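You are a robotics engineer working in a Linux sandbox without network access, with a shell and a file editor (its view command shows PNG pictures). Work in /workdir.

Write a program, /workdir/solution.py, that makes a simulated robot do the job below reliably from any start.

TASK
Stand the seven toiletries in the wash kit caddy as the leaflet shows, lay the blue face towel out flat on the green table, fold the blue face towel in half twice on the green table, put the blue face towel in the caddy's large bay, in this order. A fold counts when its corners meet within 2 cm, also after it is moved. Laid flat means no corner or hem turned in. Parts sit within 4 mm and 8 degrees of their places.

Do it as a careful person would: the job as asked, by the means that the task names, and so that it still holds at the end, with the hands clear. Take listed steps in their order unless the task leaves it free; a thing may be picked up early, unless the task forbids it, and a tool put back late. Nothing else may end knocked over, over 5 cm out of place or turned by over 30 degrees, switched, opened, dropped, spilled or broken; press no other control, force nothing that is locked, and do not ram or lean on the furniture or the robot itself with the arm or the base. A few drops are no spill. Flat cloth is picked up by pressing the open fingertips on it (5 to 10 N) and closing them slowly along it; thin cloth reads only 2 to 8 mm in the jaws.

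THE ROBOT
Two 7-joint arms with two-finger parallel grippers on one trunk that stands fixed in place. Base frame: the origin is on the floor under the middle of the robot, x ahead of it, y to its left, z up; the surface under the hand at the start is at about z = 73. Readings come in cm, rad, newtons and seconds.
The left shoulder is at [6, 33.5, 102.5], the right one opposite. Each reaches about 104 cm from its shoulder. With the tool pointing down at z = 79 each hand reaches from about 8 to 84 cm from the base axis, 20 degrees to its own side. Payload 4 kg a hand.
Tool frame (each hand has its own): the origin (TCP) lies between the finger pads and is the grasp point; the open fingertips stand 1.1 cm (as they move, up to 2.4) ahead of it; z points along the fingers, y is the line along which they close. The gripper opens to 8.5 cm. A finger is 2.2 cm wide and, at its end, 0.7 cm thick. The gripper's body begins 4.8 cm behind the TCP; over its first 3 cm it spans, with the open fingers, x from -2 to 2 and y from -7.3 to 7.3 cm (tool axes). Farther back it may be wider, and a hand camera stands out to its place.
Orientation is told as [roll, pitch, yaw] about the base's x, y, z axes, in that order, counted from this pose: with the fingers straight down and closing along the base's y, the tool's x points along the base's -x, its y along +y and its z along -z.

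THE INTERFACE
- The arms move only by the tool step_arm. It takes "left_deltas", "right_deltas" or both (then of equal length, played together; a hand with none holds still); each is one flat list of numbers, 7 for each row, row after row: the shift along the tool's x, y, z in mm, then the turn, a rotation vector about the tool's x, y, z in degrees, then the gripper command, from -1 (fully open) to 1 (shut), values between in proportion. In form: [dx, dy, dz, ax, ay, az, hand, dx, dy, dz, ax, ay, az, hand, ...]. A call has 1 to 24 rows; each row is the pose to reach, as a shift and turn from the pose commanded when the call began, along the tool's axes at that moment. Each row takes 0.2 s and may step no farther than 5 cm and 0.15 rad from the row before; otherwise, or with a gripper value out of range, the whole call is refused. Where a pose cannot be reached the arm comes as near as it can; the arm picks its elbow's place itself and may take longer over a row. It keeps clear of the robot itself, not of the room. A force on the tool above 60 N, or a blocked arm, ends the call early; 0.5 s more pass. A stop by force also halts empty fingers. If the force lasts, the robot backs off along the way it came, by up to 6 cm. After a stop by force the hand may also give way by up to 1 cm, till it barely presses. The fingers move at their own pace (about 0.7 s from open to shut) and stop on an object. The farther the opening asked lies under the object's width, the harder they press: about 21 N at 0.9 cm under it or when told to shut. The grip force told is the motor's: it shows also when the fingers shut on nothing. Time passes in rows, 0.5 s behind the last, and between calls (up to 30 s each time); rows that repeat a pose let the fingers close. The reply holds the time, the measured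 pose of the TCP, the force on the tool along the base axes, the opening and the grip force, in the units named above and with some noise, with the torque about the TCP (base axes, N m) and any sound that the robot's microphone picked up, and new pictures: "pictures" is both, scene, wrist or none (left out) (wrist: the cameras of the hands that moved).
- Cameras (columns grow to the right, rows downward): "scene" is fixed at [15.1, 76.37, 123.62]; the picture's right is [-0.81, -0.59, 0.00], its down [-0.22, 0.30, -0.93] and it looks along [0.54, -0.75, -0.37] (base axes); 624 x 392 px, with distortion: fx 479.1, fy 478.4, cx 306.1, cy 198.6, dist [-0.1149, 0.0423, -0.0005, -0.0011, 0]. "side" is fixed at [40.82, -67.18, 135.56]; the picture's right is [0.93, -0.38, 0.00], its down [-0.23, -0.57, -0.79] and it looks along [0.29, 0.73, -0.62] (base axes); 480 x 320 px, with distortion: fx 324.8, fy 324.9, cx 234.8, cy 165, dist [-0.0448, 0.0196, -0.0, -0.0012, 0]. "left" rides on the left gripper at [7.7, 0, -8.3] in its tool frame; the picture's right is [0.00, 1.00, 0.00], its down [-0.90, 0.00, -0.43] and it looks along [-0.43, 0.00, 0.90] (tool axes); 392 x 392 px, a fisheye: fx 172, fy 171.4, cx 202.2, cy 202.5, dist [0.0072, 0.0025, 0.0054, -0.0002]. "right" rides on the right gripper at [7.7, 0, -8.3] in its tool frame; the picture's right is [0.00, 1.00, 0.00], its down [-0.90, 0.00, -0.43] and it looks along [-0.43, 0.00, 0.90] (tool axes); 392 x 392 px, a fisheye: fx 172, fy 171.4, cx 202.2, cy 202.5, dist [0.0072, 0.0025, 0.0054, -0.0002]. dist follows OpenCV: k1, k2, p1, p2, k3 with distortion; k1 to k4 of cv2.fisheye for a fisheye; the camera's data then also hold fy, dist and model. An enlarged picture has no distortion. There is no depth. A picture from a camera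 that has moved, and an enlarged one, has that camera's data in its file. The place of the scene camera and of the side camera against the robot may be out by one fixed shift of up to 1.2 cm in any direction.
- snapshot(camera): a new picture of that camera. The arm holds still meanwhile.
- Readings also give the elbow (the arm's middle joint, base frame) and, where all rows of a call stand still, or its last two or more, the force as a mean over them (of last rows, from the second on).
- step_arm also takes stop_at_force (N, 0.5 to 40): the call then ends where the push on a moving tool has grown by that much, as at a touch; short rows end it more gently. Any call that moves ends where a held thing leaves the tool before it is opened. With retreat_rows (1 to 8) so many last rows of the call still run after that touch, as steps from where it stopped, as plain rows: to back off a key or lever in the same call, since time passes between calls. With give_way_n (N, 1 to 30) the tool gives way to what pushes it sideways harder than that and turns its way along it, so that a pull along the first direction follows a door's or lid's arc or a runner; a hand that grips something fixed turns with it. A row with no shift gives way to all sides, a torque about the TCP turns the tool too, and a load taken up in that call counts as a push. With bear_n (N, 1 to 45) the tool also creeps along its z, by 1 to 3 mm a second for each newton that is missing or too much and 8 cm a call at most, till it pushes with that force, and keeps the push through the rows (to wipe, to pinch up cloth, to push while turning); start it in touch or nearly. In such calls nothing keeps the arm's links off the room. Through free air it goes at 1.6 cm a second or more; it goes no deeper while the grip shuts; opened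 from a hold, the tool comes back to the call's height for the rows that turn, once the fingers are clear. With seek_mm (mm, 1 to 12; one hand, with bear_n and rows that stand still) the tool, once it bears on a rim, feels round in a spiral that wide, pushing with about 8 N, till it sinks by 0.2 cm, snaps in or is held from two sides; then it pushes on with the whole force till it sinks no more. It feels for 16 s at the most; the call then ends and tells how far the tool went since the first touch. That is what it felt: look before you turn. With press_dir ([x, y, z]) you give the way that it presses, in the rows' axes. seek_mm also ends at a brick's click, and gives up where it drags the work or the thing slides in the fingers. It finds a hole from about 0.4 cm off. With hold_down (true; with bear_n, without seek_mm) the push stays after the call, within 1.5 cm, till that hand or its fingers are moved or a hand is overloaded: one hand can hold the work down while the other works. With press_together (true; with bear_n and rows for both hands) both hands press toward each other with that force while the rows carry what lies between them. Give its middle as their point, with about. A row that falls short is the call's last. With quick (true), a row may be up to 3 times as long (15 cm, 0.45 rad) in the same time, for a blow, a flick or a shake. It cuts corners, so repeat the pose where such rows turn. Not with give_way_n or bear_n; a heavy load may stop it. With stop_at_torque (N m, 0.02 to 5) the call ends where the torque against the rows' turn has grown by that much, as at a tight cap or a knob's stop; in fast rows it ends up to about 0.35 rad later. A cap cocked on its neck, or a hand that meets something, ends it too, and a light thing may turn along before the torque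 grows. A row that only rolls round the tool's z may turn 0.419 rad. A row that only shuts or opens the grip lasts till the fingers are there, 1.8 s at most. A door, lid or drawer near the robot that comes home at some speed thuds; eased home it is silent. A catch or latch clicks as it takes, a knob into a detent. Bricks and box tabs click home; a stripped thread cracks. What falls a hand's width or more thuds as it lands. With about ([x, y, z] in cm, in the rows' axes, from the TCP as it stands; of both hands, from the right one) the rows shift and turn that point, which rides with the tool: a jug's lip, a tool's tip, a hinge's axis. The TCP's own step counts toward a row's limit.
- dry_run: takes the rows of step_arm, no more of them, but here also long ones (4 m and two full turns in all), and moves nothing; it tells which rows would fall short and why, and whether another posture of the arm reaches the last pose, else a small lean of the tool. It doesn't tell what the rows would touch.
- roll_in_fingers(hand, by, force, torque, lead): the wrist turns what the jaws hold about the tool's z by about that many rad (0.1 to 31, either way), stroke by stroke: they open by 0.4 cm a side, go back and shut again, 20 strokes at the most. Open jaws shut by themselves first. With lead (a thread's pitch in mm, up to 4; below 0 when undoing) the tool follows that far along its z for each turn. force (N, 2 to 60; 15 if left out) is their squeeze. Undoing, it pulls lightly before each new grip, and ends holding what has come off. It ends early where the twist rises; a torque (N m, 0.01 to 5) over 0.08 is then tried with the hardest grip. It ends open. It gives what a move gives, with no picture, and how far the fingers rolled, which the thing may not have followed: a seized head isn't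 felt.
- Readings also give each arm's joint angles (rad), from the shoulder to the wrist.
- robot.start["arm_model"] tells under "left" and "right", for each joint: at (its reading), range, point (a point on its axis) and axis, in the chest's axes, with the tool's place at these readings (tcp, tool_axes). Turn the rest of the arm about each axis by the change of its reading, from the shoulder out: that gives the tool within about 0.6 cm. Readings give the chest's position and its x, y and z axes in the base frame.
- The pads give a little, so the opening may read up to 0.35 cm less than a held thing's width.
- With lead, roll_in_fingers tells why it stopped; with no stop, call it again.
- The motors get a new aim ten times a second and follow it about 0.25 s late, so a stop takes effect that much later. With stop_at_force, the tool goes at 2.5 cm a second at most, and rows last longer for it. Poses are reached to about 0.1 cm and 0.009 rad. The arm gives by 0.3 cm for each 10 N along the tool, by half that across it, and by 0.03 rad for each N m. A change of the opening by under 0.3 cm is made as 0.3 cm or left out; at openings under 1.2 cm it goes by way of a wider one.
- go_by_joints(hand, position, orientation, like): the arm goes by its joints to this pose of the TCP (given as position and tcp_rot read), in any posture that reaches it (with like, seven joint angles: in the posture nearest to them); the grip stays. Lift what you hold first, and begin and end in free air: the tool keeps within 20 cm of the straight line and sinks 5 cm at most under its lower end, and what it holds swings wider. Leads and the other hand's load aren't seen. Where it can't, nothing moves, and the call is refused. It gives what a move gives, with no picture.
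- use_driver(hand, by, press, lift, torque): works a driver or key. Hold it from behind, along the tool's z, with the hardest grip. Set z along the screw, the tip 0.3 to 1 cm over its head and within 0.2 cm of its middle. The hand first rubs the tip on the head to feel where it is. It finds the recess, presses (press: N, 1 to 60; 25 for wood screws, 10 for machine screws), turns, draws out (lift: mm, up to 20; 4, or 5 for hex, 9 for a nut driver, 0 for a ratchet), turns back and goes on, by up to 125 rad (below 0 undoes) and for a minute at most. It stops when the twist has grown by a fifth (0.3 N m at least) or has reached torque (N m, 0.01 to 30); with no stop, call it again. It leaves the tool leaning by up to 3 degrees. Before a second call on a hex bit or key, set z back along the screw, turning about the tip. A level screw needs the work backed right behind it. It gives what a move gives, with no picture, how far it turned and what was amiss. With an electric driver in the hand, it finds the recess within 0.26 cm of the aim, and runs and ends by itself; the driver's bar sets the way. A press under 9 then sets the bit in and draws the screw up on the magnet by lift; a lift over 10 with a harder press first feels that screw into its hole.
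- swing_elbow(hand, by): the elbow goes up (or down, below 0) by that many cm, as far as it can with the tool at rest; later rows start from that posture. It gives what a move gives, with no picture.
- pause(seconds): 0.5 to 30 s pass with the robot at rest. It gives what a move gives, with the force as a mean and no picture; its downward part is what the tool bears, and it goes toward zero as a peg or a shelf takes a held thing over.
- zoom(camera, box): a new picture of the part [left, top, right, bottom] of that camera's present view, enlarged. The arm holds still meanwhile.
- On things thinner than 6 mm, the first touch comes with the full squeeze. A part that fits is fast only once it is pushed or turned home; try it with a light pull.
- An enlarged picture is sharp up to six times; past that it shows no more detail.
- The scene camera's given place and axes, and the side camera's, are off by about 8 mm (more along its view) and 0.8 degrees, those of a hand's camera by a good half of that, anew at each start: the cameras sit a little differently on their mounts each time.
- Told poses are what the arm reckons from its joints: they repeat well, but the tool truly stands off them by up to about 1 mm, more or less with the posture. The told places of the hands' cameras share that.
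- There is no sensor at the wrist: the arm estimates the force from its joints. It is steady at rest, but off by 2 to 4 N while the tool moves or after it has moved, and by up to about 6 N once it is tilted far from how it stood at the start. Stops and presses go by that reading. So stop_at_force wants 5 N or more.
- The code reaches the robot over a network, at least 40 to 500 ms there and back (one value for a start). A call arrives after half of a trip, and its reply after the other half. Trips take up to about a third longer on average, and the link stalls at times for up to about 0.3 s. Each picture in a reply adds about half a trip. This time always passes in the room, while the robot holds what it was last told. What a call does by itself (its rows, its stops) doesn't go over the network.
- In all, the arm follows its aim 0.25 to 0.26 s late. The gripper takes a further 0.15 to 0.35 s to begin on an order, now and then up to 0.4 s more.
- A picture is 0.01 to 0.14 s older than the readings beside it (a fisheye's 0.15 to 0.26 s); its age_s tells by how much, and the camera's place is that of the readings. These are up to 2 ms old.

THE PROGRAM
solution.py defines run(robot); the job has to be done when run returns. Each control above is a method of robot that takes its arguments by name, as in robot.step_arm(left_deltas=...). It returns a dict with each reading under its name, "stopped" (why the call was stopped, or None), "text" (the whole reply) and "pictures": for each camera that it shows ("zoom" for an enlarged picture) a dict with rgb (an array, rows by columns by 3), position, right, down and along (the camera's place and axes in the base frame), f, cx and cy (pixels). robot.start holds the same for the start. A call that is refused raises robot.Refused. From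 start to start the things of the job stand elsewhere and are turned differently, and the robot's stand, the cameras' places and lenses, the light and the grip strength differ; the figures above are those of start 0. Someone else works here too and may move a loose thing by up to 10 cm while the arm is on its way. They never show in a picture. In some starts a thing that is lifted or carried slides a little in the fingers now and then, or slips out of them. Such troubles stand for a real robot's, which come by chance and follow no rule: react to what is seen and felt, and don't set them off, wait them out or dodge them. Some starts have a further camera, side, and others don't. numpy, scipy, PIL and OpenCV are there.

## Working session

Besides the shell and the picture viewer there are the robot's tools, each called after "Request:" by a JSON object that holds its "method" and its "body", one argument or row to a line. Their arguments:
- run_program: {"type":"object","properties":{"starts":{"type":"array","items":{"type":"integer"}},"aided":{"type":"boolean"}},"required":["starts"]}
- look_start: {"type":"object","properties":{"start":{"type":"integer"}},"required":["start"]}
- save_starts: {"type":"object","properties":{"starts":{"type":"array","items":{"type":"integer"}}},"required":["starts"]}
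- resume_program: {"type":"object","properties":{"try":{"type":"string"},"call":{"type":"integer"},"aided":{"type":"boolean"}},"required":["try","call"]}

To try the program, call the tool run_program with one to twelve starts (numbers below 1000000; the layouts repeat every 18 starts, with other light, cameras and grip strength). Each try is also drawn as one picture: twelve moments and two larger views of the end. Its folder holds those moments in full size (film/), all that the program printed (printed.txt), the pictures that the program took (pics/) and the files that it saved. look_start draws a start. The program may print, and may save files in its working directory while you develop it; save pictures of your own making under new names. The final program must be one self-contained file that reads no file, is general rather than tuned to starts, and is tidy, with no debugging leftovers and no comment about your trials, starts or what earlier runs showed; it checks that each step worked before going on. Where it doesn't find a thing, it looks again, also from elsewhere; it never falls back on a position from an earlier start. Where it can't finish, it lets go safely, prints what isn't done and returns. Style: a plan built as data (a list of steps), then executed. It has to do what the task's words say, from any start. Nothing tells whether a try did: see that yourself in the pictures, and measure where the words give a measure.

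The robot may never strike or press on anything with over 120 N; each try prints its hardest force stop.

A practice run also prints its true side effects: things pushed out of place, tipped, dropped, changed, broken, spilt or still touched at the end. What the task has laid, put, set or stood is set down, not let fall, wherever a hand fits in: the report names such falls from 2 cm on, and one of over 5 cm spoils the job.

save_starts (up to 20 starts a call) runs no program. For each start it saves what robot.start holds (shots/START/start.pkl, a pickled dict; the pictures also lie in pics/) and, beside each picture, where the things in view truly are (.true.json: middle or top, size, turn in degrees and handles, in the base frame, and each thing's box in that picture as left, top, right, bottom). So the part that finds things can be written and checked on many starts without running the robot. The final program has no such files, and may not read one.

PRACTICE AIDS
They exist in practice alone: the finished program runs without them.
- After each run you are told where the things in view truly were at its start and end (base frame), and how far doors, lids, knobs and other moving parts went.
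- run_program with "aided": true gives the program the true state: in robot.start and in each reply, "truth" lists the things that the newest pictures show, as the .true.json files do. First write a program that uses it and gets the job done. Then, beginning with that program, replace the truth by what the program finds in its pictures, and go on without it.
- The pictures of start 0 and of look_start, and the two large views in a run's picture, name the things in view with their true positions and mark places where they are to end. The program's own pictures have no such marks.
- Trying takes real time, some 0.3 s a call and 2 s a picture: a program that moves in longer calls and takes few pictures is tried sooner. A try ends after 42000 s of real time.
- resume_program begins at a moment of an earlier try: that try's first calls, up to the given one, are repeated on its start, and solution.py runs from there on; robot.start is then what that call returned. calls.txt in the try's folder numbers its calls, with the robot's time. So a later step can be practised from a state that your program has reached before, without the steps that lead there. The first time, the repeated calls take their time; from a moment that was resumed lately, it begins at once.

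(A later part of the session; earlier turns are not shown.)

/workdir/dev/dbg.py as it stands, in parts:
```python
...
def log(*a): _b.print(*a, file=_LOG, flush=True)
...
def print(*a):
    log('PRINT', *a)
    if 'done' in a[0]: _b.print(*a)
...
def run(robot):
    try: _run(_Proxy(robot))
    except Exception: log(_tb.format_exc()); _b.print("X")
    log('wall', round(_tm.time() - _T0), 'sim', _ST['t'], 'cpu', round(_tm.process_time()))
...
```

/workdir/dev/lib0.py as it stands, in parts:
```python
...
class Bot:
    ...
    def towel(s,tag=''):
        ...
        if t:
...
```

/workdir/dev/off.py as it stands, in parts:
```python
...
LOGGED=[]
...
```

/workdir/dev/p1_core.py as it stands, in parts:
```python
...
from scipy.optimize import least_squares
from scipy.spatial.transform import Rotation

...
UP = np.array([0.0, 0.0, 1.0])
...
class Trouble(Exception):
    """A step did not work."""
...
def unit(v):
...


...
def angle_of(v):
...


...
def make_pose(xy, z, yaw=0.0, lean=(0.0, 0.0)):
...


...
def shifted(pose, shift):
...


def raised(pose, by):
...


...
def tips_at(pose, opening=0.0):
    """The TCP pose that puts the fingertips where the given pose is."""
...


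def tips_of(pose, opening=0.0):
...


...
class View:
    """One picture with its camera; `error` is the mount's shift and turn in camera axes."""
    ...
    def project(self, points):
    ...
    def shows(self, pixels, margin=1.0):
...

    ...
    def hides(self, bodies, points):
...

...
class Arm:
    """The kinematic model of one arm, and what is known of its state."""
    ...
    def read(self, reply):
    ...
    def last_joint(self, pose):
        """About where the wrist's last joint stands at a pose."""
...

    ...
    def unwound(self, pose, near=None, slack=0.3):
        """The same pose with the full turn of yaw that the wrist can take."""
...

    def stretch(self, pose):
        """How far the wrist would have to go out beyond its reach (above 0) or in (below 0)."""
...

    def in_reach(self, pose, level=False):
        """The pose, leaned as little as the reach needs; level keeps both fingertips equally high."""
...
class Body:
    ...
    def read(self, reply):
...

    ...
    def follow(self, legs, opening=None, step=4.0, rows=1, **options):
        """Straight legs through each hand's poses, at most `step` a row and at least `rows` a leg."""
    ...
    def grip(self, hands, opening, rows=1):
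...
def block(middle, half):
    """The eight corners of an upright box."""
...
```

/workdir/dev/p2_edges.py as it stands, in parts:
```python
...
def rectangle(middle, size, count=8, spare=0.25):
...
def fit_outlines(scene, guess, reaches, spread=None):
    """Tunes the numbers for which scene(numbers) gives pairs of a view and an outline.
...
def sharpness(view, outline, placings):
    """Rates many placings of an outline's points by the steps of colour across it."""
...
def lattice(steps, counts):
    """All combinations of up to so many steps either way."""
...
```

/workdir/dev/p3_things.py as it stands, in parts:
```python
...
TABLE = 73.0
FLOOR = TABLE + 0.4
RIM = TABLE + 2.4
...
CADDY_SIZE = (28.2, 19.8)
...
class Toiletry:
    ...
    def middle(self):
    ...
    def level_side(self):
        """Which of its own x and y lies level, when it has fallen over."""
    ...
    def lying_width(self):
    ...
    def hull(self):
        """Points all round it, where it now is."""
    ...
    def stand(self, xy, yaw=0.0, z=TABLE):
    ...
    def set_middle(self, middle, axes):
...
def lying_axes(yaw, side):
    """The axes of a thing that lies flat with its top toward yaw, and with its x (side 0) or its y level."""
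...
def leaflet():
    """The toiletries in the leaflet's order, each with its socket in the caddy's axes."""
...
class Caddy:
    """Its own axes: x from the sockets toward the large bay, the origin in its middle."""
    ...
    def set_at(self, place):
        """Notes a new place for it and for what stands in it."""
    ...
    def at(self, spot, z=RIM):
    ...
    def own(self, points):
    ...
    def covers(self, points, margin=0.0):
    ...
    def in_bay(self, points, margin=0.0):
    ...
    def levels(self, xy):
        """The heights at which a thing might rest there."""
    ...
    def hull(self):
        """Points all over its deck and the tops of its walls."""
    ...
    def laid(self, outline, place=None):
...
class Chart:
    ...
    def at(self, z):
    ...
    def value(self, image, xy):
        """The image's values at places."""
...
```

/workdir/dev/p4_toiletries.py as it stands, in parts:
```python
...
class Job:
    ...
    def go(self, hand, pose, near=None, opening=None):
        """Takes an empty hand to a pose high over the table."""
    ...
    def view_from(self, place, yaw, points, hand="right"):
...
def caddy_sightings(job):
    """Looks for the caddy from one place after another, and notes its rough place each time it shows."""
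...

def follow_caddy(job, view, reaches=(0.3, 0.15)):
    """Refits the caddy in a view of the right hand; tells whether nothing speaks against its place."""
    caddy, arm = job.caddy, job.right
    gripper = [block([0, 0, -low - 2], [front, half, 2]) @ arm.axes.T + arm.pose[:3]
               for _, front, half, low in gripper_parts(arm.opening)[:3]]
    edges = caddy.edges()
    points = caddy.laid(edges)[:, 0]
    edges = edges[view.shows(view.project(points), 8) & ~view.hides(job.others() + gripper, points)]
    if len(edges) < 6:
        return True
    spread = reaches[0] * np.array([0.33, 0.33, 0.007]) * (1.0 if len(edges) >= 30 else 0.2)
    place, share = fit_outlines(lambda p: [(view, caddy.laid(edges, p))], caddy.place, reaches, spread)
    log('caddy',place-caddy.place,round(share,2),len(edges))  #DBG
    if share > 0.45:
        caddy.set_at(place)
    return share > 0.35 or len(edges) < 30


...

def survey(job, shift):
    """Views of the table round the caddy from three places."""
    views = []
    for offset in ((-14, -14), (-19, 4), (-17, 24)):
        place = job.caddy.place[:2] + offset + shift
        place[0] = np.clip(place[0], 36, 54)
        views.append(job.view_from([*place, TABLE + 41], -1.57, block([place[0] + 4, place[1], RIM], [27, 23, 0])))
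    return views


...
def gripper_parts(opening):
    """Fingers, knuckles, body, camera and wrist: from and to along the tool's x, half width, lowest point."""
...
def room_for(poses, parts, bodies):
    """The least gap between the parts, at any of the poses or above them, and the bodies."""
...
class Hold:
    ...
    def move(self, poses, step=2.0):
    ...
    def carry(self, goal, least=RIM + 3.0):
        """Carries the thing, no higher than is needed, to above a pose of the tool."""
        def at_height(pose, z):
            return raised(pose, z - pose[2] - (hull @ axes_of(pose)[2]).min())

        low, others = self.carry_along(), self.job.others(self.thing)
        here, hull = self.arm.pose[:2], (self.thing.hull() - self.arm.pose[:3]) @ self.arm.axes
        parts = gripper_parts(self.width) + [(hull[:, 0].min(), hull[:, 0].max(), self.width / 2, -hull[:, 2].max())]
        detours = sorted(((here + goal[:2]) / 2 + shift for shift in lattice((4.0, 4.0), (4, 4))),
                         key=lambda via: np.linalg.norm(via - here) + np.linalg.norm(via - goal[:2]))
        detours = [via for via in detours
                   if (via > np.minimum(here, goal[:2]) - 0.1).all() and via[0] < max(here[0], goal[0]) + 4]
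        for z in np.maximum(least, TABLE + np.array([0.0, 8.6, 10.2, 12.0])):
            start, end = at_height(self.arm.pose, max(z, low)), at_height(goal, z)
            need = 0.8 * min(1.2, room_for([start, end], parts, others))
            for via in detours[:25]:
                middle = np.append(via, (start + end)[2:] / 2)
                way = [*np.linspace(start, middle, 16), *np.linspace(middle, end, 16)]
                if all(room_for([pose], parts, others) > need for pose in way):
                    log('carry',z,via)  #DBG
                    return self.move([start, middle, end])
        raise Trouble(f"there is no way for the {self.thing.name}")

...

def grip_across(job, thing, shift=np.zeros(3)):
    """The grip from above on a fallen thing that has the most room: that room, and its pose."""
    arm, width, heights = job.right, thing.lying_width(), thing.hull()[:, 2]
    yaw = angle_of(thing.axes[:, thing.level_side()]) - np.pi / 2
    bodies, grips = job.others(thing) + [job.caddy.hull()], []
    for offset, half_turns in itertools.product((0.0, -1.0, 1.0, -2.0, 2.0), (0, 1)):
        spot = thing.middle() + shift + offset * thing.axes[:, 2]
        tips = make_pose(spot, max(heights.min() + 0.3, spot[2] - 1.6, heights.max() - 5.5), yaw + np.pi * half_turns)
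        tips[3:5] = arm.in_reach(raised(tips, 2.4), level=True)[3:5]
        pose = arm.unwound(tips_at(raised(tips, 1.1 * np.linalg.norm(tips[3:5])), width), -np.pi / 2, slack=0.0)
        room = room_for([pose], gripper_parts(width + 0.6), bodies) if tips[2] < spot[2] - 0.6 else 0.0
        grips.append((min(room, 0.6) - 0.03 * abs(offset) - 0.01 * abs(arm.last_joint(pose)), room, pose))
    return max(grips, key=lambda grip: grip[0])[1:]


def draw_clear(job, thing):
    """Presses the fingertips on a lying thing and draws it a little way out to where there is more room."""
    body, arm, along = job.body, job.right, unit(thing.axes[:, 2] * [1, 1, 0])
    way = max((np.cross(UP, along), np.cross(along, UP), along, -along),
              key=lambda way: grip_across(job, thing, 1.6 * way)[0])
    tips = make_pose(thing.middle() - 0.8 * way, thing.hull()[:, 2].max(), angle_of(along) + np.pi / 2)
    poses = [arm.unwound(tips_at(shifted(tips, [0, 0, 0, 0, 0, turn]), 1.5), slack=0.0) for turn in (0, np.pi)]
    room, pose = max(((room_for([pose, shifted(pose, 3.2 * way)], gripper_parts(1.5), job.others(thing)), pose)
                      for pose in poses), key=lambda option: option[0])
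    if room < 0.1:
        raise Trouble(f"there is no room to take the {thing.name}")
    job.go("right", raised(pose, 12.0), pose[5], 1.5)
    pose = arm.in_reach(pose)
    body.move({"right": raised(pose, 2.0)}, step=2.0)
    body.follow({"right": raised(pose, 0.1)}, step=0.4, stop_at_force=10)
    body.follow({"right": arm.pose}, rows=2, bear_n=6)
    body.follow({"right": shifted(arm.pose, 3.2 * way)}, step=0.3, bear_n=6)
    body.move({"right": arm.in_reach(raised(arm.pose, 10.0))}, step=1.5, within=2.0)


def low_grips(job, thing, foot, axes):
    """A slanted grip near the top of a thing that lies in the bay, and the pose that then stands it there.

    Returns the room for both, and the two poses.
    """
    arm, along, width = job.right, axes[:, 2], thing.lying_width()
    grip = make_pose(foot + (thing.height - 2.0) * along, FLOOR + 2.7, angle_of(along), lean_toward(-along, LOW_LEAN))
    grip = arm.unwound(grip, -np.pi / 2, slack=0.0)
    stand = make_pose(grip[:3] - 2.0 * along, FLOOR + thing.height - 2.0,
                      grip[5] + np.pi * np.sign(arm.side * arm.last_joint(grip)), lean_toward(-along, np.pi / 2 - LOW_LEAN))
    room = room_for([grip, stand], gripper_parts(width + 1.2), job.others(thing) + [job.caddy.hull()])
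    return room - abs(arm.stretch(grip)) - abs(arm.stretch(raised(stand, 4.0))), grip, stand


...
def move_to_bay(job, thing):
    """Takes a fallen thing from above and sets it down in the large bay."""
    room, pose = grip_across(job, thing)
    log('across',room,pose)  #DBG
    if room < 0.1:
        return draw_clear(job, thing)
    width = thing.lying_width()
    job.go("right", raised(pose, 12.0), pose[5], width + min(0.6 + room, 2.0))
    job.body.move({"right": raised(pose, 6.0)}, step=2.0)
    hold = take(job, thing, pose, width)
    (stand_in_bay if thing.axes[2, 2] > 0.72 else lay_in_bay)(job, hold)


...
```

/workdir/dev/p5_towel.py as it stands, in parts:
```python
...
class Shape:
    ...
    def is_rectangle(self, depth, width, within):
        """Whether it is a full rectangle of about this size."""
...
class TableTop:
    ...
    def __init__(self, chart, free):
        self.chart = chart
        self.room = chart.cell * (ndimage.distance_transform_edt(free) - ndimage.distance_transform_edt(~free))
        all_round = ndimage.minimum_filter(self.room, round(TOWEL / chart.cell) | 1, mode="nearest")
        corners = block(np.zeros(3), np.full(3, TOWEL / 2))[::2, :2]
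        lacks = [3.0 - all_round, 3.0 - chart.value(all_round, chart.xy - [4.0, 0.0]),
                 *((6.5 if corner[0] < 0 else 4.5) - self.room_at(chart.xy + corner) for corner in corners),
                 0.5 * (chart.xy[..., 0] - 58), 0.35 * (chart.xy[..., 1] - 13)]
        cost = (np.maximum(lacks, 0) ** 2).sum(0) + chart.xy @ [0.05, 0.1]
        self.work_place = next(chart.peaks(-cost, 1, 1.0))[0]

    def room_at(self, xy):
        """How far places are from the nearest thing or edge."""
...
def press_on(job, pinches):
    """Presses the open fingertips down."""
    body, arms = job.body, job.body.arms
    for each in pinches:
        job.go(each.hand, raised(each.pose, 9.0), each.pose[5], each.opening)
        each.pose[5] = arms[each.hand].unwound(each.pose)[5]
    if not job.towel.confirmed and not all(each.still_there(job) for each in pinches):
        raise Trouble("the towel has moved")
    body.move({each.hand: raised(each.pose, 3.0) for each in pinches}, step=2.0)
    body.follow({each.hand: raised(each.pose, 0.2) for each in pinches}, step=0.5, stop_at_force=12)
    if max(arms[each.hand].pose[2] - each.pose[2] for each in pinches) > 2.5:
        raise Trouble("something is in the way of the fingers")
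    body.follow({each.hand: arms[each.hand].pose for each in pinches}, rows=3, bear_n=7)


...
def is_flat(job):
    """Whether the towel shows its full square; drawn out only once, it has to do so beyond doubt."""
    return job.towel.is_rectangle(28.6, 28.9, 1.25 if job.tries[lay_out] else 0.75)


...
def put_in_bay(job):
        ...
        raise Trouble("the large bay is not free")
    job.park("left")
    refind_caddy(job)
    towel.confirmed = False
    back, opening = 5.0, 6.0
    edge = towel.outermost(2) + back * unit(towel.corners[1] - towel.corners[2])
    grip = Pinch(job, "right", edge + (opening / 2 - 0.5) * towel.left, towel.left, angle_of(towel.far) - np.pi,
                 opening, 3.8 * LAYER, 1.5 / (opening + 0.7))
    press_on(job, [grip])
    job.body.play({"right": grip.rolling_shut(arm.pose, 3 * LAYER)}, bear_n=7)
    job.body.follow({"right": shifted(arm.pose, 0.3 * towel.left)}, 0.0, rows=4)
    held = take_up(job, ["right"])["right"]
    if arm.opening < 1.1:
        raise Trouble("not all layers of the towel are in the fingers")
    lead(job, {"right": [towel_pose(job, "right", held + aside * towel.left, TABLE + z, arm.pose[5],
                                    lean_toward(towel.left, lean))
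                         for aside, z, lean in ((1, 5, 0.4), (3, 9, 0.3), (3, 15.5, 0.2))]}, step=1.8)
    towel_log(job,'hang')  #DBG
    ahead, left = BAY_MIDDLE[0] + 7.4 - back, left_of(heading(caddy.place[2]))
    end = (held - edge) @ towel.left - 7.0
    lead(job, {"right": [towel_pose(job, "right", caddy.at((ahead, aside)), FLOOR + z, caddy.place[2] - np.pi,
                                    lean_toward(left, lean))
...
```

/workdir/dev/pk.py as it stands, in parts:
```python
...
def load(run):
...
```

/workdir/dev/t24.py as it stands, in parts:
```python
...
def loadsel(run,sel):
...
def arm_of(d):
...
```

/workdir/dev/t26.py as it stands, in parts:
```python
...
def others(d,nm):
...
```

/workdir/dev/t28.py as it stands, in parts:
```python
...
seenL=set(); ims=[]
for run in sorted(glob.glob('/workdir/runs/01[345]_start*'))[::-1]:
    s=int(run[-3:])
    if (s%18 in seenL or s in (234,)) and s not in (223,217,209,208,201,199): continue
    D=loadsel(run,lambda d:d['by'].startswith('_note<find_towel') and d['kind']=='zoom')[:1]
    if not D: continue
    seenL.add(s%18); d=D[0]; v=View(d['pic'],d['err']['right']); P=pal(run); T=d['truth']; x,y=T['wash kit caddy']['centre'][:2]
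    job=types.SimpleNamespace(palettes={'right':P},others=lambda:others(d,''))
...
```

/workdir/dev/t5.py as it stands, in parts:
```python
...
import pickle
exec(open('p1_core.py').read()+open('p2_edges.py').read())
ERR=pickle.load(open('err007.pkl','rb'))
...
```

```bash
cd /workdir && for f in runs/0{08,09,10,11,13,16}_start*/log.txt; do awk -v f=${f:5:12} '/^grip /{g=$2} /^gripped/{gp=$0} /^carry /{c=$2} /held thing left/{s=$0; sub(/ F\[.*STOP/,"",s); sub(/\(right hand.*/,"",s); gsub(/<attempt<execute/,"",s); print f, g, gp, "z",c, s}' $f; done | sed -E 's/ +/ /g' | cut -c1-190; grep -h "^SLID" runs/0{09,10,11,13,14,15,16}_start*/log.txt | wc -l;  grep -h "^slide" runs/0{09,10,11,13,14,15,16}_start*/log.txt | tr -d '[]' | awk '$3>0.25 && $5>0.5 {printf "%s/%s ", $3,$4}'
```

```text
008_start15/ talc z #175 270s step insert<stand_in_caddy R[ 51.49 -25.98 83.32][0 0 0] stopped in row 6 
008_start15/ talc z TROUBLE stopped in row 6 
010_start127 shampoo gripped [-0.03 0.03 6.04] True z 78.4 #68 125s step carry<insert R[ 44.68 -10.81 84.48][ 0 0 59] stopped in row 5 
011_start152 lotion gripped [-0.05 0. 5.42] True z 78.4 #190 323s step carry<insert R[ 51.14 -38.11 83.83][ 0 0 88] stopped in row 6 
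011_start157 cologne gripped [-0.09 0. 6.1 ] True z 78.4 #90 175s step carry<insert R[ 37.52 -25.96 84.52][ 0 0 88] stopped in row 5 
011_start157 mouthwash gripped [ 0. -0.02 5.07] True z 78.4 #156 288s step carry<insert R[ 62.5 -32.29 83.47][ 0 0 108] stopped in row 5 
011_start157 soap gripped [0.03 0. 4.53] True z 78.4 #263 472s step carry<insert R[48.41 -2.54 82.96][ 0 0 -81] stopped in row 5 
011_start157 toothpaste gripped [-0.05 -0.04 10.72] True z 81.6 #356 612s step carry<insert R[39.17 5.06 91.1 ][ 0 0 -104] stopped in row 5 
013_start198 cologne gripped [-0.05 0.03 6.12] True z 78.4 #93 159s step carry<insert R[ 64.81 -19.98 84.45][ 0 0 89] stopped in row 12 
013_start199 lotion gripped [0.01 0.04 5.24] True z 78.4 #146 247s step carry<insert R[ 60.76 -37.83 83.69][ 0 0 95] stopped in row 5 
013_start203 toothpaste gripped [-0. -0.12 10.77] True z 78.4 #269 468s step carry<insert R[ 41.35 -26.04 89.06][ 0 1 -38] stopped in row 10 
013_start209 soap gripped [-0.01 0.01 4.45] True z 78.4 #353 540s step carry<insert R[ 47.54 -14.96 82.9 ][ 0 0 -90] stopped in row 7 
016_start246 soap gripped [0.01 0.01 4.52] True z 78.4 #192 338s step carry<insert R[56.5 -0.98 82.86][ 0 0 -82] stopped in row 10 
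016_start247 lotion gripped [0.01 0.04 5.28] True z 78.4 #145 235s step carry<insert R[ 54.37 -28.35 83.64][ 0 0 89] stopped in row 6 
016_start247 soap gripped [-0.03 -0. 4.43] True z 78.4 #219 349s step carry<insert R[48.51 -3.03 82.88][ 0 0 -77] stopped in row 6 
016_start250 soap gripped [-0.03 -0.04 4.51] True z 78.4 #242 376s step carry<insert R[ 47.74 -18.61 82.83][ 0 0 -3] stopped in row 7 
016_start254 toothpaste gripped [ 0.03 -0.06 10.72] True z 81.6 #252 432s step carry<insert R[43.59 -6.09 92.29][ 0 0 21] stopped in row 12 
132
0.33/-0.92 0.46/-0.11 0.67/-0.63 0.36/0. 0.32/0.8 0.41/0.46 0.29/0.8 0.35/1.09 0.3/0.8 0.27/0.97 0.83/0. 1.92/3.9 0.62/0. 0.45/0.46 0.47/0.17 0.33/0.74 0.44/0.97 0.35/0.63 0.26/0.46 3.17/0.92 0.5/-0.17 0.29/0.17 1.74/-0.17 
```

```bash
cd /workdir/dev && cp p4_toiletries.py old_p4_v16.txt && cp p5_towel.py old_p5_v16.txt && python3 - <<'EOF'
s=open('p5_towel.py').read()
old=s[s.index("        lacks = [3.0 - all_round"):s.index("        cost = (np.maximum(lacks")]
new='''        lacks = [*(weight * (3.0 - chart.value(all_round, chart.xy + shift))
                   for weight, shift in ((1.0, (0.0, 0.0)), (1.0, (-4.0, 0.0)), (2.0, (0.0, -3.8)))),
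                 *((6.2 if corner[0] < 0 else 4.2) - self.room_at(chart.xy + corner) for corner in corners),
                 0.25 * (chart.xy[..., 0] - 58), 0.25 * (chart.xy[..., 1] - 13)]
'''
open('p5_towel.py','w').write(s.replace(old,new))
s=open('t28.py').read()
s=s.replace("01[345]_start","01[3456]_start").replace("(223,217,209,208,201,199)","(236,241,240,243,244,216)").replace("x,y=T['wash","x,y=T['wash")
open('t28.py','w').write(s)
EOF
python3 t28.py | cut -c1-150; cat p2_edges.py
```

```text
257 L 5 tx 64.7 [57.5   3.75] block gap x,y [ 5.95 -0.8 ] caddy gap 6.6 front 12.5 room [ 6.25  7.65  3.25 20.  ]
256 L 4 tx 69.7 [63.5   5.45] block gap x,y [ 6.95 -2.5 ] caddy gap 7.1 front 13.5 room [ 6.75  7.11  4.25 19.06]
255 L 3 tx 64.7 [57.5   2.15] block gap x,y [5.95 0.8 ] caddy gap 7.1 front 12.5 room [ 6.67  7.52  6.13 16.99]
254 L 2 tx 64.7 [57.75 16.5 ] block gap x,y [ 6.2  -3.55] caddy gap 8.4 front 12.8 room [ 6.25  6.49  3.25 17.25]
253 L 1 tx 64.7 [56.25  5.5 ] block gap x,y [4.7  2.45] caddy gap 6.4 front 11.3 room [ 6.17  8.22  4.75 19.13]
252 L 0 tx 74.7 [67.5  13.25] block gap x,y [ 5.95 -0.3 ] caddy gap 6.1 front 12.5 room [ 6.27  7.52  4.   20.37]
251 L 17 tx 69.7 [63.    8.75] block gap x,y [ 6.45 -0.8 ] caddy gap 6.1 front 13.0 room [ 6.62  7.46  5.7  20.5 ]
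250 L 16 tx 69.7 [62.75  3.5 ] block gap x,y [ 6.2  -0.55] caddy gap 6.4 front 12.8 room [ 6.43  8.46  4.19 20.5 ]
249 L 15 tx 69.7 [63.5  10.45] block gap x,y [ 6.95 -2.5 ] caddy gap 6.1 front 13.5 room [ 6.5   7.36  4.25 17.63]
248 L 14 tx 69.7 [63.   0.1] block gap x,y [ 6.45 -2.15] caddy gap 7.4 front 13.0 room [ 6.75  9.41  4.5  18.25]
247 L 13 tx 64.7 [57.25 13.5 ] block gap x,y [ 5.7  -0.55] caddy gap 6.4 front 12.3 room [ 5.88  7.52  3.34 19.75]
246 L 12 tx 74.7 [67.5  10.65] block gap x,y [ 5.95 -2.7 ] caddy gap 7.1 front 12.5 room [ 6.25  8.46  6.27 19.  ]
245 L 11 tx 69.7 [62.75  2.95] block gap x,y [6.2 0. ] caddy gap 6.6 front 12.8 room [ 6.62  6.75  5.25 19.14]
244 L 10 tx 59.7 [52.5 14.3] block gap x,y [ 5.95 -1.35] caddy gap 6.4 front 12.5 room [ 6.25  7.46  3.5  19.25]
243 L 9 tx 64.7 [58.5 15.6] block gap x,y [ 6.95 -2.65] caddy gap 6.8 front 13.5 room [ 7.    8.84  4.75 16.45]
242 L 8 tx 64.7 [58.25  4.25] block gap x,y [ 6.7 -1.3] caddy gap 6.6 front 13.3 room [ 6.79  7.2   4.5  18.92]
241 L 7 tx 59.7 [52.75  8.25] block gap x,y [ 6.2 -0.3] caddy gap 6.1 front 12.8 room [ 6.37  7.4   3.75 20.25]
240 L 6 tx 69.7 [62.5 -0.6] block gap x,y [ 5.95 -1.45] caddy gap 7.4 front 12.5 room [ 6.05  8.07  3.75 18.  ]
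236 L 2 tx 64.7 [57.75 14.75] block gap x,y [ 6.2 -1.8] caddy gap 6.6 front 12.8 room [ 5.8   7.32  2.75 19.  ]
216 L 0 tx 74.7 [67.75 13.  ] block gap x,y [ 6.2  -0.05] caddy gap 5.8 front 12.8 room [ 7.81  6.33  2.5  19.52]


# ---------------------------------------------------------------- fitting outlines to pictures

def ring(middle, radius, count=32):
    """Points on a level circle, and the directions along it (counterclockwise)."""
    outward = heading(np.linspace(0, 2 * np.pi, count, endpoint=False)).T
    flat = np.zeros((count, 1))
    return np.stack([middle + np.hstack([radius * outward, flat]), np.hstack([left_of(outward.T).T, flat])], 1)


def stroke(start, end, count=8, spare=0.25):
    """Points on a straight edge, and the direction along it."""
    start, end = np.asarray(start, float), np.asarray(end, float)
    along = unit(end - start)
    points = np.linspace(start + spare * along, end - spare * along, count)
    return np.stack([points, np.tile(along, (count, 1))], 1)


def rectangle(middle, size, count=8, spare=0.25):
    corners = middle + np.array([[1, -1, 0], [1, 1, 0], [-1, 1, 0], [-1, -1, 0]]) * [size[0] / 2, size[1] / 2, 0]
    return np.vstack([stroke(corners[k - 1], corners[k], count, spare) for k in range(4)])


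def reverse(outline):
    return outline * [[1.0], [-1.0]]


def placed(outline, origin, axes):
    return outline @ axes.T + [origin, np.zeros(3)]


class Trace:
    """Where a picture shows an outline: the first clear step of colour, coming from its left side."""

    def __init__(self, view, outline, reach):
        points = outline[:, 0]
        pixels = view.project(points)
        along = view.project(points + 0.01 * outline[:, 1]) - pixels
        self.across = -left_of(-along.T).T / np.linalg.norm(along, axis=1, keepdims=True)
        self.scale = np.abs((points - view.place) @ view.axes[:, 2]) / view.focal[0]
        span = int(np.clip(reach / np.median(self.scale), 2, 60)) + 3
        steps = np.arange(-span, span + 1)
        lines = pixels[:, None] + steps[:, None] * self.across[:, None]
        beside = left_of(self.across.T).T[:, None]
        colours = np.mean([view.sample(lines + k * beside) for k in (-2, -1, 0, 1, 2)], 0)
        change = np.linalg.norm(colours[:, 2:] - colours[:, :-2], axis=2)
        before = np.cumsum(np.maximum(change - 8, 0), 1)
        merit = np.minimum(change, 40 + 0.1 * change)[:, 2:-1] - 0.5 * before[:, :-3]
        rows, best = np.arange(len(points)), merit.argmax(1) + 2
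        for _ in range(2):
            best = np.clip(best + (change[rows, best + 1] > change[rows, best]), 1, change.shape[1] - 2)
        low, peak, high = (change[rows, best + k] for k in (-1, 0, 1))
        offset = steps[best + 1] + np.clip(0.5 * (high - low) / np.maximum(2 * peak - low - high, 1e-6), -1, 1)
        self.pixels = pixels + offset[:, None] * self.across
        self.inside = view.shows(lines[:, 0]) & view.shows(lines[:, -1])
        self.found = self.inside & (peak > 12)

    def misses(self, view, outline):
        """How far each point of the outline lies from the traced edge."""
        return ((view.project(outline[:, 0]) - self.pixels) * self.across).sum(1) * self.scale * self.found


def fit_outlines(scene, guess, reaches, spread=None):
    """Tunes the numbers for which scene(numbers) gives pairs of a view and an outline.

    Returns the numbers and the share of the outlines that then lies on an edge.
    """
    numbers = guess = np.array(guess, float)
    weight = 0.0 if spread is None else 0.02 / np.asarray(spread)
    for reach in reaches:
        traces = [Trace(view, outline, reach) for view, outline in scene(numbers)]

        def misses(values):
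            return np.concatenate([trace.misses(*pair) for trace, pair in zip(traces, scene(values))])

        numbers = least_squares(lambda values: np.r_[misses(values), (values - guess) * weight], numbers,
                                loss="cauchy", f_scale=max(0.02, reach / 5), max_nfev=25).x
    found = np.concatenate([trace.found for trace in traces])
    inside = np.concatenate([trace.inside for trace in traces])
    near = np.abs(misses(numbers)) < np.maximum(0.06, np.concatenate([trace.scale for trace in traces]))
    return numbers, float((found & near).sum() / max(inside.sum(), 0.5 * len(inside)))


def sharpness(view, outline, placings):
    """Rates many placings of an outline's points by the steps of colour across it."""
    along = view.project(outline[:, 0] + 0.01 * outline[:, 1]) - view.project(outline[:, 0])
    x, y = left_of(along.T) / np.linalg.norm(along, axis=1)
    down, right = np.gradient(cv2.GaussianBlur(np.sqrt(np.float32(view.rgb)), (0, 0), 1.5), axis=(0, 1))
    tensor = np.dstack([(right * right).sum(2), (right * down).sum(2), (down * down).sum(2)])
    steps = (view.sample(view.project(placings), tensor) * np.column_stack([x * x, 2 * x * y, y * y])).sum(-1)
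    return (1 - 0.35 / (np.sqrt(np.abs(steps)) + 0.35)).mean(-1)


def lattice(steps, counts):
    """All combinations of up to so many steps either way."""
    rows = (step * np.arange(-count, count + 1) for step, count in zip(steps, counts))
    return np.stack(np.meshgrid(*rows), -1).reshape(-1, len(steps))
```

```bash
cd /workdir/dev && python3 - <<'EOF'
s=open('p4_toiletries.py').read()
old=s[s.index("def follow_caddy("):s.index("def survey(")]
new='''def edges_shown(job, view, edges):
    """Those of the caddy's edges that nothing hides in a view of the right hand."""
    arm, points = job.right, job.caddy.laid(edges)[:, 0]
    gripper = [block([0, 0, -low - 2], [front, half, 2]) @ arm.axes.T + arm.pose[:3]
               for _, front, half, low in gripper_parts(arm.opening)[:3]]
    return edges[view.shows(view.project(points), 8) & ~view.hides(job.others() + gripper, points)]


def follow_caddy(job, view):
    """Refits the caddy in a close view; tells whether nothing speaks against its place."""
    caddy, edges = job.caddy, edges_shown(job, view, job.caddy.edges())
    if len(edges) < 6:
        return True
    spread = np.array([0.1, 0.1, 0.002]) * (1.0 if len(edges) >= 30 else 0.2)
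    place, share = fit_outlines(lambda p: [(view, caddy.laid(edges, p))], caddy.place, (0.3, 0.15), spread)
    log('caddy',place-caddy.place,round(share,2),len(edges))  #DBG
    if share > 0.45:
        caddy.set_at(place)
    return share > 0.35 or len(edges) < 30


def refit_caddy(job, view):
    """Fits the caddy near its noted place in a view that shows all of it; tells whether it is there."""
    caddy = job.caddy
    edges = edges_shown(job, view, np.vstack([caddy.edges(), rectangle(np.zeros(3), CADDY_SIZE, 24, 1.0)]))
    if len(edges) < 30:
        return False
    places = caddy.place + lattice((0.2, 0.2, 0.015), (12, 12, 6))
    scores = sharpness(view, caddy.laid(edges), np.array([caddy.laid(edges, place)[:, 0] for place in places]))
    place, share = fit_outlines(lambda p: [(view, caddy.laid(edges, p))], places[scores.argmax()], (0.4, 0.25, 0.15))
    log('refit',place-caddy.place,round(share,2),len(edges))  #DBG
    if share > 0.55:
        caddy.set_at(place)
    return share > 0.55


def refind_caddy(job):
    """Measures the caddy anew, and searches for it if it has been moved."""
    def lies_there():
        return refit_caddy(job, job.view_from(job.caddy.at((-4.0, 0.0), RIM + 32), -1.57,
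                                              block(job.caddy.at((0.0, 0.0)), [17, 14, 0])))

    job.caddy.known = lies_there() or any(lies_there() for _ in caddy_sightings(job))
    if not job.caddy.known:
        raise Trouble("the caddy was not found")


'''
open('p4_toiletries.py','w').write(s.replace(old,new))
EOF
cat > t32.py <<'EOF'
from t26 import *
import multiprocessing as mp
def one(run):
    out=[]; rng=np.random.default_rng(int(run[-3:]))
    D=loadsel(run,lambda d:d['kind']=='zoom' and d['by'].startswith(('_note<survey','_note<caddy_sightings<refind','_note<lies_there')))
    for d in D[:2]+D[-2:]:
        v=View(d['pic'],d['err']['right']); T=d['truth']['wash kit caddy']; true=np.r_[T['centre'][:2],np.radians(T['yaw']+90)]
        ts=leaflet(); K=Caddy(ts); K.place=true
        for t in ts:
            q=d['truth'][t.name]; t.stand(q['centre'][:2],np.radians(q['yaw']),q['centre'][2]-t.height/2); t.stowed=bool(np.linalg.norm(K.at(t.socket)[:2]-t.foot[:2])<.5)
        K.set_at(true+rng.uniform(-1,1,3)*[2,2,.08])
        job=types.SimpleNamespace(caddy=K,right=arm_of(d),others=lambda:[t.hull() for t in ts]); t0=time.time()
        ok=refit_caddy(job,v); e=K.place-true
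        out.append(f"{run[-3:]} {d['by'][6:10]} {ok} {np.round(e*[1,1,57.3],1)} {LOGGED[-1][-2:]} {time.time()-t0:.1f}s")
    return out
if __name__=='__main__':
    with mp.Pool(2) as p: R=sum(p.map(one,sorted(glob.glob('/workdir/runs/016_start*'))),[])
    print('\n'.join(R))
EOF
python3 t32.py
```

```text
246 surv True [ 0.  -0.  -0.1] (0.9, 384) 1.6s
246 surv True [-0.   0.1 -0. ] (0.79, 384) 1.2s
246 surv True [-0.1  0.1  0.2] (0.75, 224) 0.7s
246 lies True [-0.2  0.1 -0.5] (0.92, 60) 0.2s
247 surv True [-0.2  0.   0.1] (0.84, 384) 1.3s
247 surv True [-0.2 -0.  -0.1] (0.79, 384) 1.3s
247 surv True [-0.2  0.2  0.4] (0.71, 177) 0.6s
247 lies True [-0.2 -0.   0. ] (0.89, 62) 0.4s
248 surv True [-0.1 -0.1 -0.6] (0.83, 384) 1.7s
248 surv True [-0.2  0.1 -0. ] (0.83, 384) 1.3s
248 surv True [0.1 0.3 0.2] (0.8, 129) 0.5s
248 lies True [-0.3 -0.  -0. ] (0.92, 65) 0.4s
249 surv True [ 0.1 -0.   0.4] (0.87, 384) 1.3s
249 surv True [0.  0.  0.5] (0.79, 382) 1.1s
249 surv True [0.  0.1 0.4] (0.73, 127) 0.5s
249 lies True [-0.1 -0.   0.5] (0.86, 57) 0.4s
250 surv True [-0.1 -0.1 -0.5] (0.87, 384) 1.5s
250 surv True [-0.1 -0.1 -0.4] (0.8, 356) 1.1s
250 cadd False [-1.4  0.1  2.9] (0.8, 356) 0.0s
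250 lies False [-1.7 -0.8 -2.2] (0.8, 356) 0.0s
251 surv True [-0.   0.   0.4] (0.85, 384) 1.5s
251 surv True [-0.1 -0.   0.1] (0.79, 384) 1.2s
251 surv True [-0.2  0.2  0.4] (0.74, 154) 0.6s
251 lies True [-0.2 -0.   0.3] (0.89, 65) 0.4s
252 surv True [ 0.2 -0.1 -0. ] (0.88, 384) 1.4s
252 surv True [ 0.1 -0.  -0.3] (0.77, 384) 1.2s
252 surv True [ 0.1  0.1 -0. ] (0.74, 160) 0.6s
252 lies True [ 0.   0.  -0.2] (0.94, 50) 0.3s
253 surv True [-0.1  0.1 -0.2] (0.85, 384) 1.2s
253 surv True [-0.2  0.1 -0. ] (0.83, 379) 1.3s
253 surv True [-0.2  0.2  0.1] (0.77, 122) 0.5s
253 lies True [-0.2  0.1  0.3] (0.9, 69) 0.4s
254 surv True [-0.  -0.2 -0.2] (0.87, 384) 1.2s
254 surv True [-0.1 -0.1 -0. ] (0.8, 384) 1.5s
254 surv True [-0.7  0.6 -0.4] (0.63, 59) 0.3s
254 lies True [ 0.  -0.1 -0.2] (0.84, 104) 0.3s
255 surv True [-0.   0.1 -0.4] (0.88, 384) 0.8s
255 surv True [-0.1  0.2 -0.3] (0.81, 384) 0.9s
255 surv True [-0.1  0.3 -0.1] (0.79, 191) 0.5s
255 lies True [-0.2  0.2  0.4] (0.89, 54) 0.2s
256 surv True [ 0.1 -0.  -0.1] (0.85, 384) 0.8s
256 surv True [-0.1  0.1 -0. ] (0.77, 380) 1.1s
256 surv True [-0.1  0.3  0.1] (0.65, 165) 0.6s
256 lies True [-0.2 -0.  -0.3] (0.85, 55) 0.3s
257 surv True [-0.1  0.1  0. ] (0.85, 384) 1.4s
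257 surv True [-0.2  0.2  0. ] (0.84, 384) 0.8s
257 surv True [-0.3  0.3  0.2] (0.68, 154) 0.4s
257 lies True [-0.2  0.   0.3] (0.9, 63) 0.2s
```

```bash
cd /workdir/dev && python3 - <<'EOF'
s=open('p5_towel.py').read()
def rep(a,b):
    global s
    assert s.count(a)==1,(a,s.count(a)); s=s.replace(a,b)
rep('''    """Whether the towel shows its full square; drawn out only once, it has to do so beyond doubt."""
    return job.towel.is_rectangle(28.6, 28.9, 1.25 if job.tries[lay_out] else 0.75)''',
'''    """Whether the towel shows its full square, clear of the caddy; drawn out only once, it has to beyond doubt."""
    return (job.towel.is_rectangle(28.6, 28.9, 1.25 if job.tries[lay_out] else 0.75)
            and not job.caddy.covers(job.towel.points, 3.0).any())''')
rep('''    press_on(job, [grip])
''','''    if room_for([grip.pose], gripper_parts(opening)[:1], [caddy.hull()]) < 0.2:
        raise Trouble("the towel lies too near the caddy")
    press_on(job, [grip])
''')
rep('''    if arm.opening < 1.1:
        raise Trouble("not all layers of the towel are in the fingers")''','''    if not 1.1 < arm.opening < 1.9:
        raise Trouble("the fingers do not hold just the towel's four layers")''')
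rep('''    if max(arms[each.hand].pose[2] - each.pose[2] for each in pinches) > 2.5:''','''    if max(arms[each.hand].pose[2] - each.pose[2] for each in pinches) > 2.5:''')
open('p5_towel.py','w').write(s)

s=open('p4_toiletries.py').read()
old=s[s.index("def grip_across("):s.index("def low_grips(")]
new='''def grip_across(job, thing, shift=np.zeros(3)):
    """The grip from above on a fallen thing that has the most room: that room, and its pose."""
    arm, width, heights = job.right, thing.lying_width(), thing.hull()[:, 2]
    yaw = angle_of(thing.axes[:, thing.level_side()]) - np.pi / 2
    bodies, grips = job.others(thing) + [job.caddy.hull()], []
    for offset, half_turns in itertools.product(np.linspace(-0.3, 0.3, 7) * thing.height, (0, 1)):
        spot = thing.middle() + shift + min(offset, thing.height / 2 - 2.4 * thing.round) * thing.axes[:, 2]
        tips = make_pose(spot, max(heights.min() + 0.3, spot[2] - 1.6, heights.max() - 5.5), yaw + np.pi * half_turns)
        tips[3:5] = arm.in_reach(raised(tips, 2.4), level=True)[3:5]
        pose = arm.unwound(tips_at(raised(tips, 1.1 * np.linalg.norm(tips[3:5])), width), -np.pi / 2, slack=0.0)
        room = room_for([pose], gripper_parts(width + 0.6), bodies) if tips[2] < spot[2] - 0.6 else 0.0
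        room -= abs(arm.stretch(pose))
        grips.append((min(room, 0.6) - 0.06 * abs(offset) - 0.01 * abs(arm.last_joint(pose)), room, pose))
    return max(grips, key=lambda grip: grip[0])[1:]


def pushes_along(job, thing, way, distance):
    """Pushes with the shut fingers, low down or just over the caddy's rim: for each its room, start and end."""
    arm, hull, bodies = job.right, thing.hull(), job.others(thing) + [job.caddy.hull()]
    behind = thing.middle() + way * ((hull - thing.middle()) @ way).min()
    for quarters, z in itertools.product(range(4), (hull[:, 2].min() + 0.6, RIM + 0.1)):
        ahead = 1.1 if quarters % 2 == 0 else 0.7
        tips = make_pose(behind - (ahead + 0.6) * way, z, angle_of(way) + quarters * np.pi / 2)
        start = arm.unwound(tips_at(tips), -np.pi / 2, slack=0.0)
        start, end = (tips_at(shifted(tips_of(start), [*way[:2] * on, 0.0, *arm.in_reach(start)[3:5]]))
                      for on in (0.0, distance + 0.6))
        if hull[:, 2].min() < z < hull[:, 2].max() - 0.25:
            room = min(room_for([pose], gripper_parts(0.0), bodies) for pose in np.linspace(start, end, 6))
            yield min(room, 0.5) - 0.2 * (z - hull[:, 2].min()) * (room > 0.05) / 3, start, end


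def push_clear(job, thing):
    """Pushes a fallen thing a little way, along or across itself, to where there is more room to take it."""
    body, hull, along = job.body, thing.hull(), unit(thing.axes[:, 2] * [1, 1, 0])
    bodies, options = KDTree(np.vstack(job.others(thing) + [job.caddy.hull()])), []
    for way, distance in itertools.product((np.cross(UP, along), np.cross(along, UP), along, -along), (2.0, 4.0, 7.0)):
        gaps = [bodies.query(hull + on * way)[0].min() for on in np.arange(0.0, distance + 0.1, 0.5)]
        if min(gaps) > min(gaps[0] - 0.25, 0.35) and job.caddy.levels(thing.middle() + distance * way)[-1] >= hull[:, 2].min() - 2.3:
            gain = min(grip_across(job, thing, distance * way)[0], 0.8) + 0.1 * min(gaps[-1], 3.0) - 0.04 * distance
            options += [(gain + room, start, end) for room, start, end in pushes_along(job, thing, way, distance) if room > 0]
    if not options:
        raise Trouble(f"there is no room to take the {thing.name}")
    _, start, end = max(options, key=lambda option: option[0])
    log('push',start,end)  #DBG
    job.go("right", raised(start, 13.0), start[5], 0.0)
    body.move({"right": raised(start, 4.0)}, step=2.0)
    if not body.follow({"right": start}, step=0.5, stop_at_force=10):
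        body.follow({"right": end}, step=0.5, stop_at_force=12)
    body.move({"right": job.right.in_reach(raised(job.right.pose, 11.0))}, step=1.5, within=2.0)


'''
s=s.replace(old,new).replace("return draw_clear(job, thing)","return push_clear(job, thing)")
rep('''        detours = [via for via in detours
                   if (via > np.minimum(here, goal[:2]) - 0.1).all() and via[0] < max(here[0], goal[0]) + 4]''',
'''        nearest = np.minimum(np.minimum(here, goal[:2]) - [0.1, 2.0], [max(goal[0] - 9.0, 35.0), np.inf])
        detours = [via for via in detours if (via > nearest).all() and via[0] < max(here[0], goal[0]) + 4]''')
rep("for via in detours[:25]:","for via in detours[:36]:")
open('p4_toiletries.py','w').write(s)
s=open('p1_core.py').read()
rep("from scipy.spatial.transform import Rotation","from scipy.spatial import KDTree\nfrom scipy.spatial.transform import Rotation")
open('p1_core.py','w').write(s)
EOF
cat off.py; cat e9.py
```

```text
from pk import *
import pickle,time,glob,os
src=''.join(open('/workdir/dev/'+f).read() for f in sorted(os.listdir('/workdir/dev')) if f[0]=='p' and f[1].isdigit())
exec(src)
LOGGED=[]
def log(*a): LOGGED.append(a)

_DROPS=None
def drop_now(hold):
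    global _DROPS
    job=hold.job; body,arm=job.body,job.right
    if _DROPS is None:
        rng=np.random.default_rng(_K); _DROPS={job.toiletries[i].name:(w,rng.uniform(-1,1,3)) for i,w in zip(rng.choice(7,2,replace=False),rng.choice(['wall','bay','edge','deck'],2))}
    if hold.thing.name not in _DROPS or 'carry<insert' not in _stack(): return
    where,r=_DROPS.pop(hold.thing.name); log('INJECT',hold.thing.name,where)
    spot={'wall':(4.8+4*r[0],np.sign(r[1])*(9.6+3*r[2])),'bay':(4.8+4*r[0],4*r[1]),'edge':(-1+r[0],5*r[1])}.get(where)
    if spot: hold.carry(np.r_[job.caddy.at(spot)[:2],arm.pose[2:]]); body.follow({'right':raised(arm.pose,-1.5)})
    else: body.follow({'right':shifted(arm.pose,[1.5*r[0],1.5*r[1],0])})
    body.follow({'right':shifted(arm.pose,[0,0,0,*lean_toward(heading(r[2]*np.pi),0.45 if spot else 0.1)])})
    body.grip(['right'],hold.width+1.5,3); body.follow({'right':raised(arm.pose,6.0)}); body.grip(['right'],hold.width-.6,3)
```

```bash
cd /workdir/dev && sed -i '/^from scipy.spatial import KDTree$/d' p1_core.py && python3 - <<'EOF'
s=open('p4_toiletries.py').read()
old=s[s.index("def pushes_along("):s.index("def low_grips(")]
new='''def pushes_along(job, thing, way, distance):
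    """Pushes with the shut fingers, low down or just over the caddy's rim: the merit, start and end of each."""
    arm, hull, bodies = job.right, thing.hull(), job.others(thing) + [job.caddy.hull()]
    behind = thing.middle() + way * (((hull - thing.middle()) @ way).min() - 1.8)
    low, high = hull[:, 2].min(), hull[:, 2].max()
    for quarters, z in itertools.product(range(4), (low + 0.6, RIM + 0.12)):
        tips = arm.unwound(make_pose(behind, z, angle_of(way) + quarters * np.pi / 2), -np.pi / 2, slack=0.0)
        tips[3:5] = arm.in_reach(tips_at(shifted(tips, way * distance / 2)))[3:5]
        start = tips_at(raised(tips, 1.1 * np.linalg.norm(tips[3:5])))
        end = shifted(start, (distance + 0.8) * way)
        room = room_for(np.linspace(start, end, 6), gripper_parts(0.0), bodies)
        if room > 0.1 and low < z < high - 0.25:
            yield min(room, 0.5) - 0.1 * (z - low) - abs(arm.stretch(start)) - abs(arm.stretch(end)), start, end


def push_clear(job, thing):
    """Pushes a fallen thing a little way, along or across itself, to where there is more room to take it."""
    body, along, options = job.body, unit(thing.axes[:, 2] * [1, 1, 0]), []
    obstacles = np.vstack(job.others(thing) + [job.caddy.hull() - 0.9 * UP]) - thing.middle()
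    for way, distance in itertools.product((np.cross(UP, along), np.cross(along, UP), along, -along), (2, 4, 7)):
        passed = (obstacles - np.outer(np.arange(0.5, distance + 0.6, 0.5), way)[:, None]) @ thing.axes
        if not (np.abs(passed) < thing.size / 2 - 0.3).all(-1).any():
            gain = (min(grip_across(job, thing, distance * way)[0], 0.8) - 0.04 * distance
                    + 0.1 * min(np.linalg.norm(passed[-1], axis=1).min(), 5.0))
            options += [(gain + merit, start, end) for merit, start, end in pushes_along(job, thing, way, distance)]
    if not options:
        raise Trouble(f"there is no room to take the {thing.name}")
    _, start, end = max(options, key=lambda option: option[0])
    log('push',start,end)  #DBG
    job.go("right", raised(start, 13.0), start[5], 0.0)
    body.move({"right": raised(start, 4.0)}, step=2.0, within=2.0)
    body.follow({"right": start}, step=0.5, stop_at_force=10)
    body.follow({"right": raised(end, job.right.pose[2] - start[2])}, step=0.5, stop_at_force=12)
    body.move({"right": job.right.in_reach(raised(job.right.pose, 11.0))}, step=1.5, within=2.0)


'''
s=s.replace(old,new)
open('p4_toiletries.py','w').write(s)
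EOF
grep -n "asked < 1.0" p6_plan.py
cat > t33.py <<'EOF'
# offline geometry test: random fallen poses -> is there a grip or a push?
from off import *
import types,sys,collections
st=pickle.load(open('/workdir/shots/2/start.pkl','rb'))
rng=np.random.default_rng(int(sys.argv[1]) if len(sys.argv)>1 else 0); res=collections.Counter(); bad=[]
class Done(Exception): pass
for trial in range(120):
    ts=leaflet(); K=Caddy(ts); k=rng.integers(7)
    for t in ts[:k]: t.stowed=True
    K.set_at(np.array([rng.uniform(53,69),rng.uniform(-31,-16),rng.uniform(-.1,.1)]))
    th=ts[k]; arm=Arm('right',st)
    moved=[]
    def go(h,p,*a): raise Done(p)
    job=types.SimpleNamespace(caddy=K,right=arm,body=None,others=lambda t=None:[o.hull() for o in ts if o is not t and o.foot is not None],go=go)
    where=rng.choice(['front','side','bay','deck'],p=[.4,.25,.25,.1])
    for _ in range(500):
        side=0 if th.round or rng.random()<.7 else 1
        yaw=rng.uniform(-np.pi,np.pi) if rng.random()<.5 else K.place[2]+rng.integers(4)*np.pi/2+rng.normal()*.1
        spot={'front':(-14.1-rng.uniform(1,6),rng.uniform(-11,11)),'side':(rng.uniform(-14,6),rng.choice([-1,1])*(9.9+rng.uniform(1,5))),'bay':(rng.uniform(-3,12),rng.uniform(-8,8)),'deck':(rng.uniform(-13,-4),rng.uniform(-8,8))}[where]
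        lev={'bay':FLOOR,'deck':RIM}.get(where,TABLE)
        th.set_middle(K.at(spot,lev+th.size[1-side]/2),lying_axes(yaw,side)); h=th.hull()
        ok=K.in_bay(h).all() if where=='bay' else True if where=='deck' else not K.covers(h).any()
        ok=ok and all(not (np.abs((o-th.middle())@th.axes)<th.size/2+.1).all(1).any() for o in job.others(th))
        if ok and grip_across(job,th)[0]<.1: break
    else: res[where,'never tight']+=1; continue
    n=0; out='stuck'
    while n<3:
        LOGGED.clear()
        try: push_clear(job,th)
        except Trouble: out='no push'; break
        except Done: pass
        _,a,b=LOGGED[-1]; w=b[:3]-a[:3]; d=np.linalg.norm(w)-.8; th.foot=th.foot+unit(w)*d; n+=1
        if grip_across(job,th)[0]>=.1: out=f'ok{n}'; break
    res[where,out]+=1
    if out[:2]!='ok': bad.append((where,out,th.name,k,np.round(K.own(th.middle()),1),round(np.degrees(yaw)),side))
print(sorted(res.items())); [print(b) for b in bad]
EOF
time timeout 550 python3 t33.py
```

```text
31:    pinching = [hand for hand in HANDS if arms[hand].asked < 1.0]
[((np.str_('bay'), 'no push'), 6), ((np.str_('bay'), 'ok1'), 20), ((np.str_('bay'), 'stuck'), 4), ((np.str_('deck'), 'no push'), 5), ((np.str_('deck'), 'ok1'), 4), ((np.str_('deck'), 'ok2'), 1), ((np.str_('deck'), 'stuck'), 1), ((np.str_('front'), 'no push'), 1), ((np.str_('front'), 'ok1'), 38), ((np.str_('front'), 'ok2'), 5), ((np.str_('side'), 'no push'), 2), ((np.str_('side'), 'ok1'), 27), ((np.str_('side'), 'ok2'), 2), ((np.str_('side'), 'ok3'), 3), ((np.str_('side'), 'stuck'), 1)]
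(np.str_('deck'), 'no push', 'mouthwash bottle', np.int64(2), array([-10.1,   7.2]), 86, 0)
(np.str_('front'), 'no push', 'toothpaste box', np.int64(6), array([-18.1,   0.6]), -61, 0)
(np.str_('deck'), 'no push', 'toothpaste box', np.int64(6), array([-4. ,  4.4]), 271, 1)
(np.str_('bay'), 'no push', 'talc box', np.int64(5), array([0.6, 6.2]), 181, 0)
(np.str_('deck'), 'no push', 'talc box', np.int64(5), array([-10.1,  -1.1]), 83, 1)
(np.str_('bay'), 'stuck', 'toothpaste box', np.int64(6), array([-1.6, -0.8]), -92, 1)
(np.str_('bay'), 'no push', 'talc box', np.int64(5), array([ 1. , -7.2]), 180, 0)
(np.str_('side'), 'no push', 'lotion bottle', np.int64(3), array([-0.8, 11.5]), -6, 0)
(np.str_('deck'), 'stuck', 'talc box', np.int64(5), array([-10.7,  -1.7]), 87, 0)
(np.str_('side'), 'no push', 'lotion bottle', np.int64(3), array([-3.1, 13.1]), 152, 0)
(np.str_('bay'), 'no push', 'soap box', np.int64(4), array([1.2, 6.4]), -1, 0)
(np.str_('bay'), 'no push', 'lotion bottle', np.int64(3), array([-0.2,  2.3]), 62, 0)
(np.str_('bay'), 'no push', 'talc box', np.int64(5), array([ 2. , -6.4]), 175, 0)
(np.str_('deck'), 'no push', 'talc box', np.int64(5), array([-12.9,  -0.6]), 165, 0)
(np.str_('bay'), 'stuck', 'toothpaste box', np.int64(6), array([-2. ,  3.5]), 271, 1)
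(np.str_('deck'), 'no push', 'lotion bottle', np.int64(3), array([-10.6,   1.7]), -74, 0)
(np.str_('side'), 'stuck', 'toothpaste box', np.int64(6), array([ 3.4, 13. ]), 182, 0)
(np.str_('bay'), 'stuck', 'toothpaste box', np.int64(6), array([-1.4,  3.8]), 261, 1)
(np.str_('bay'), 'stuck', 'mouthwash bottle', np.int64(2), array([-1.2, -2.7]), 95, 0)
(np.str_('bay'), 'no push', 'talc box', np.int64(5), array([ 0.8, -3.5]), 100, 0)
real	0m39.523s
user	0m39.516s
sys	0m0.124s
```

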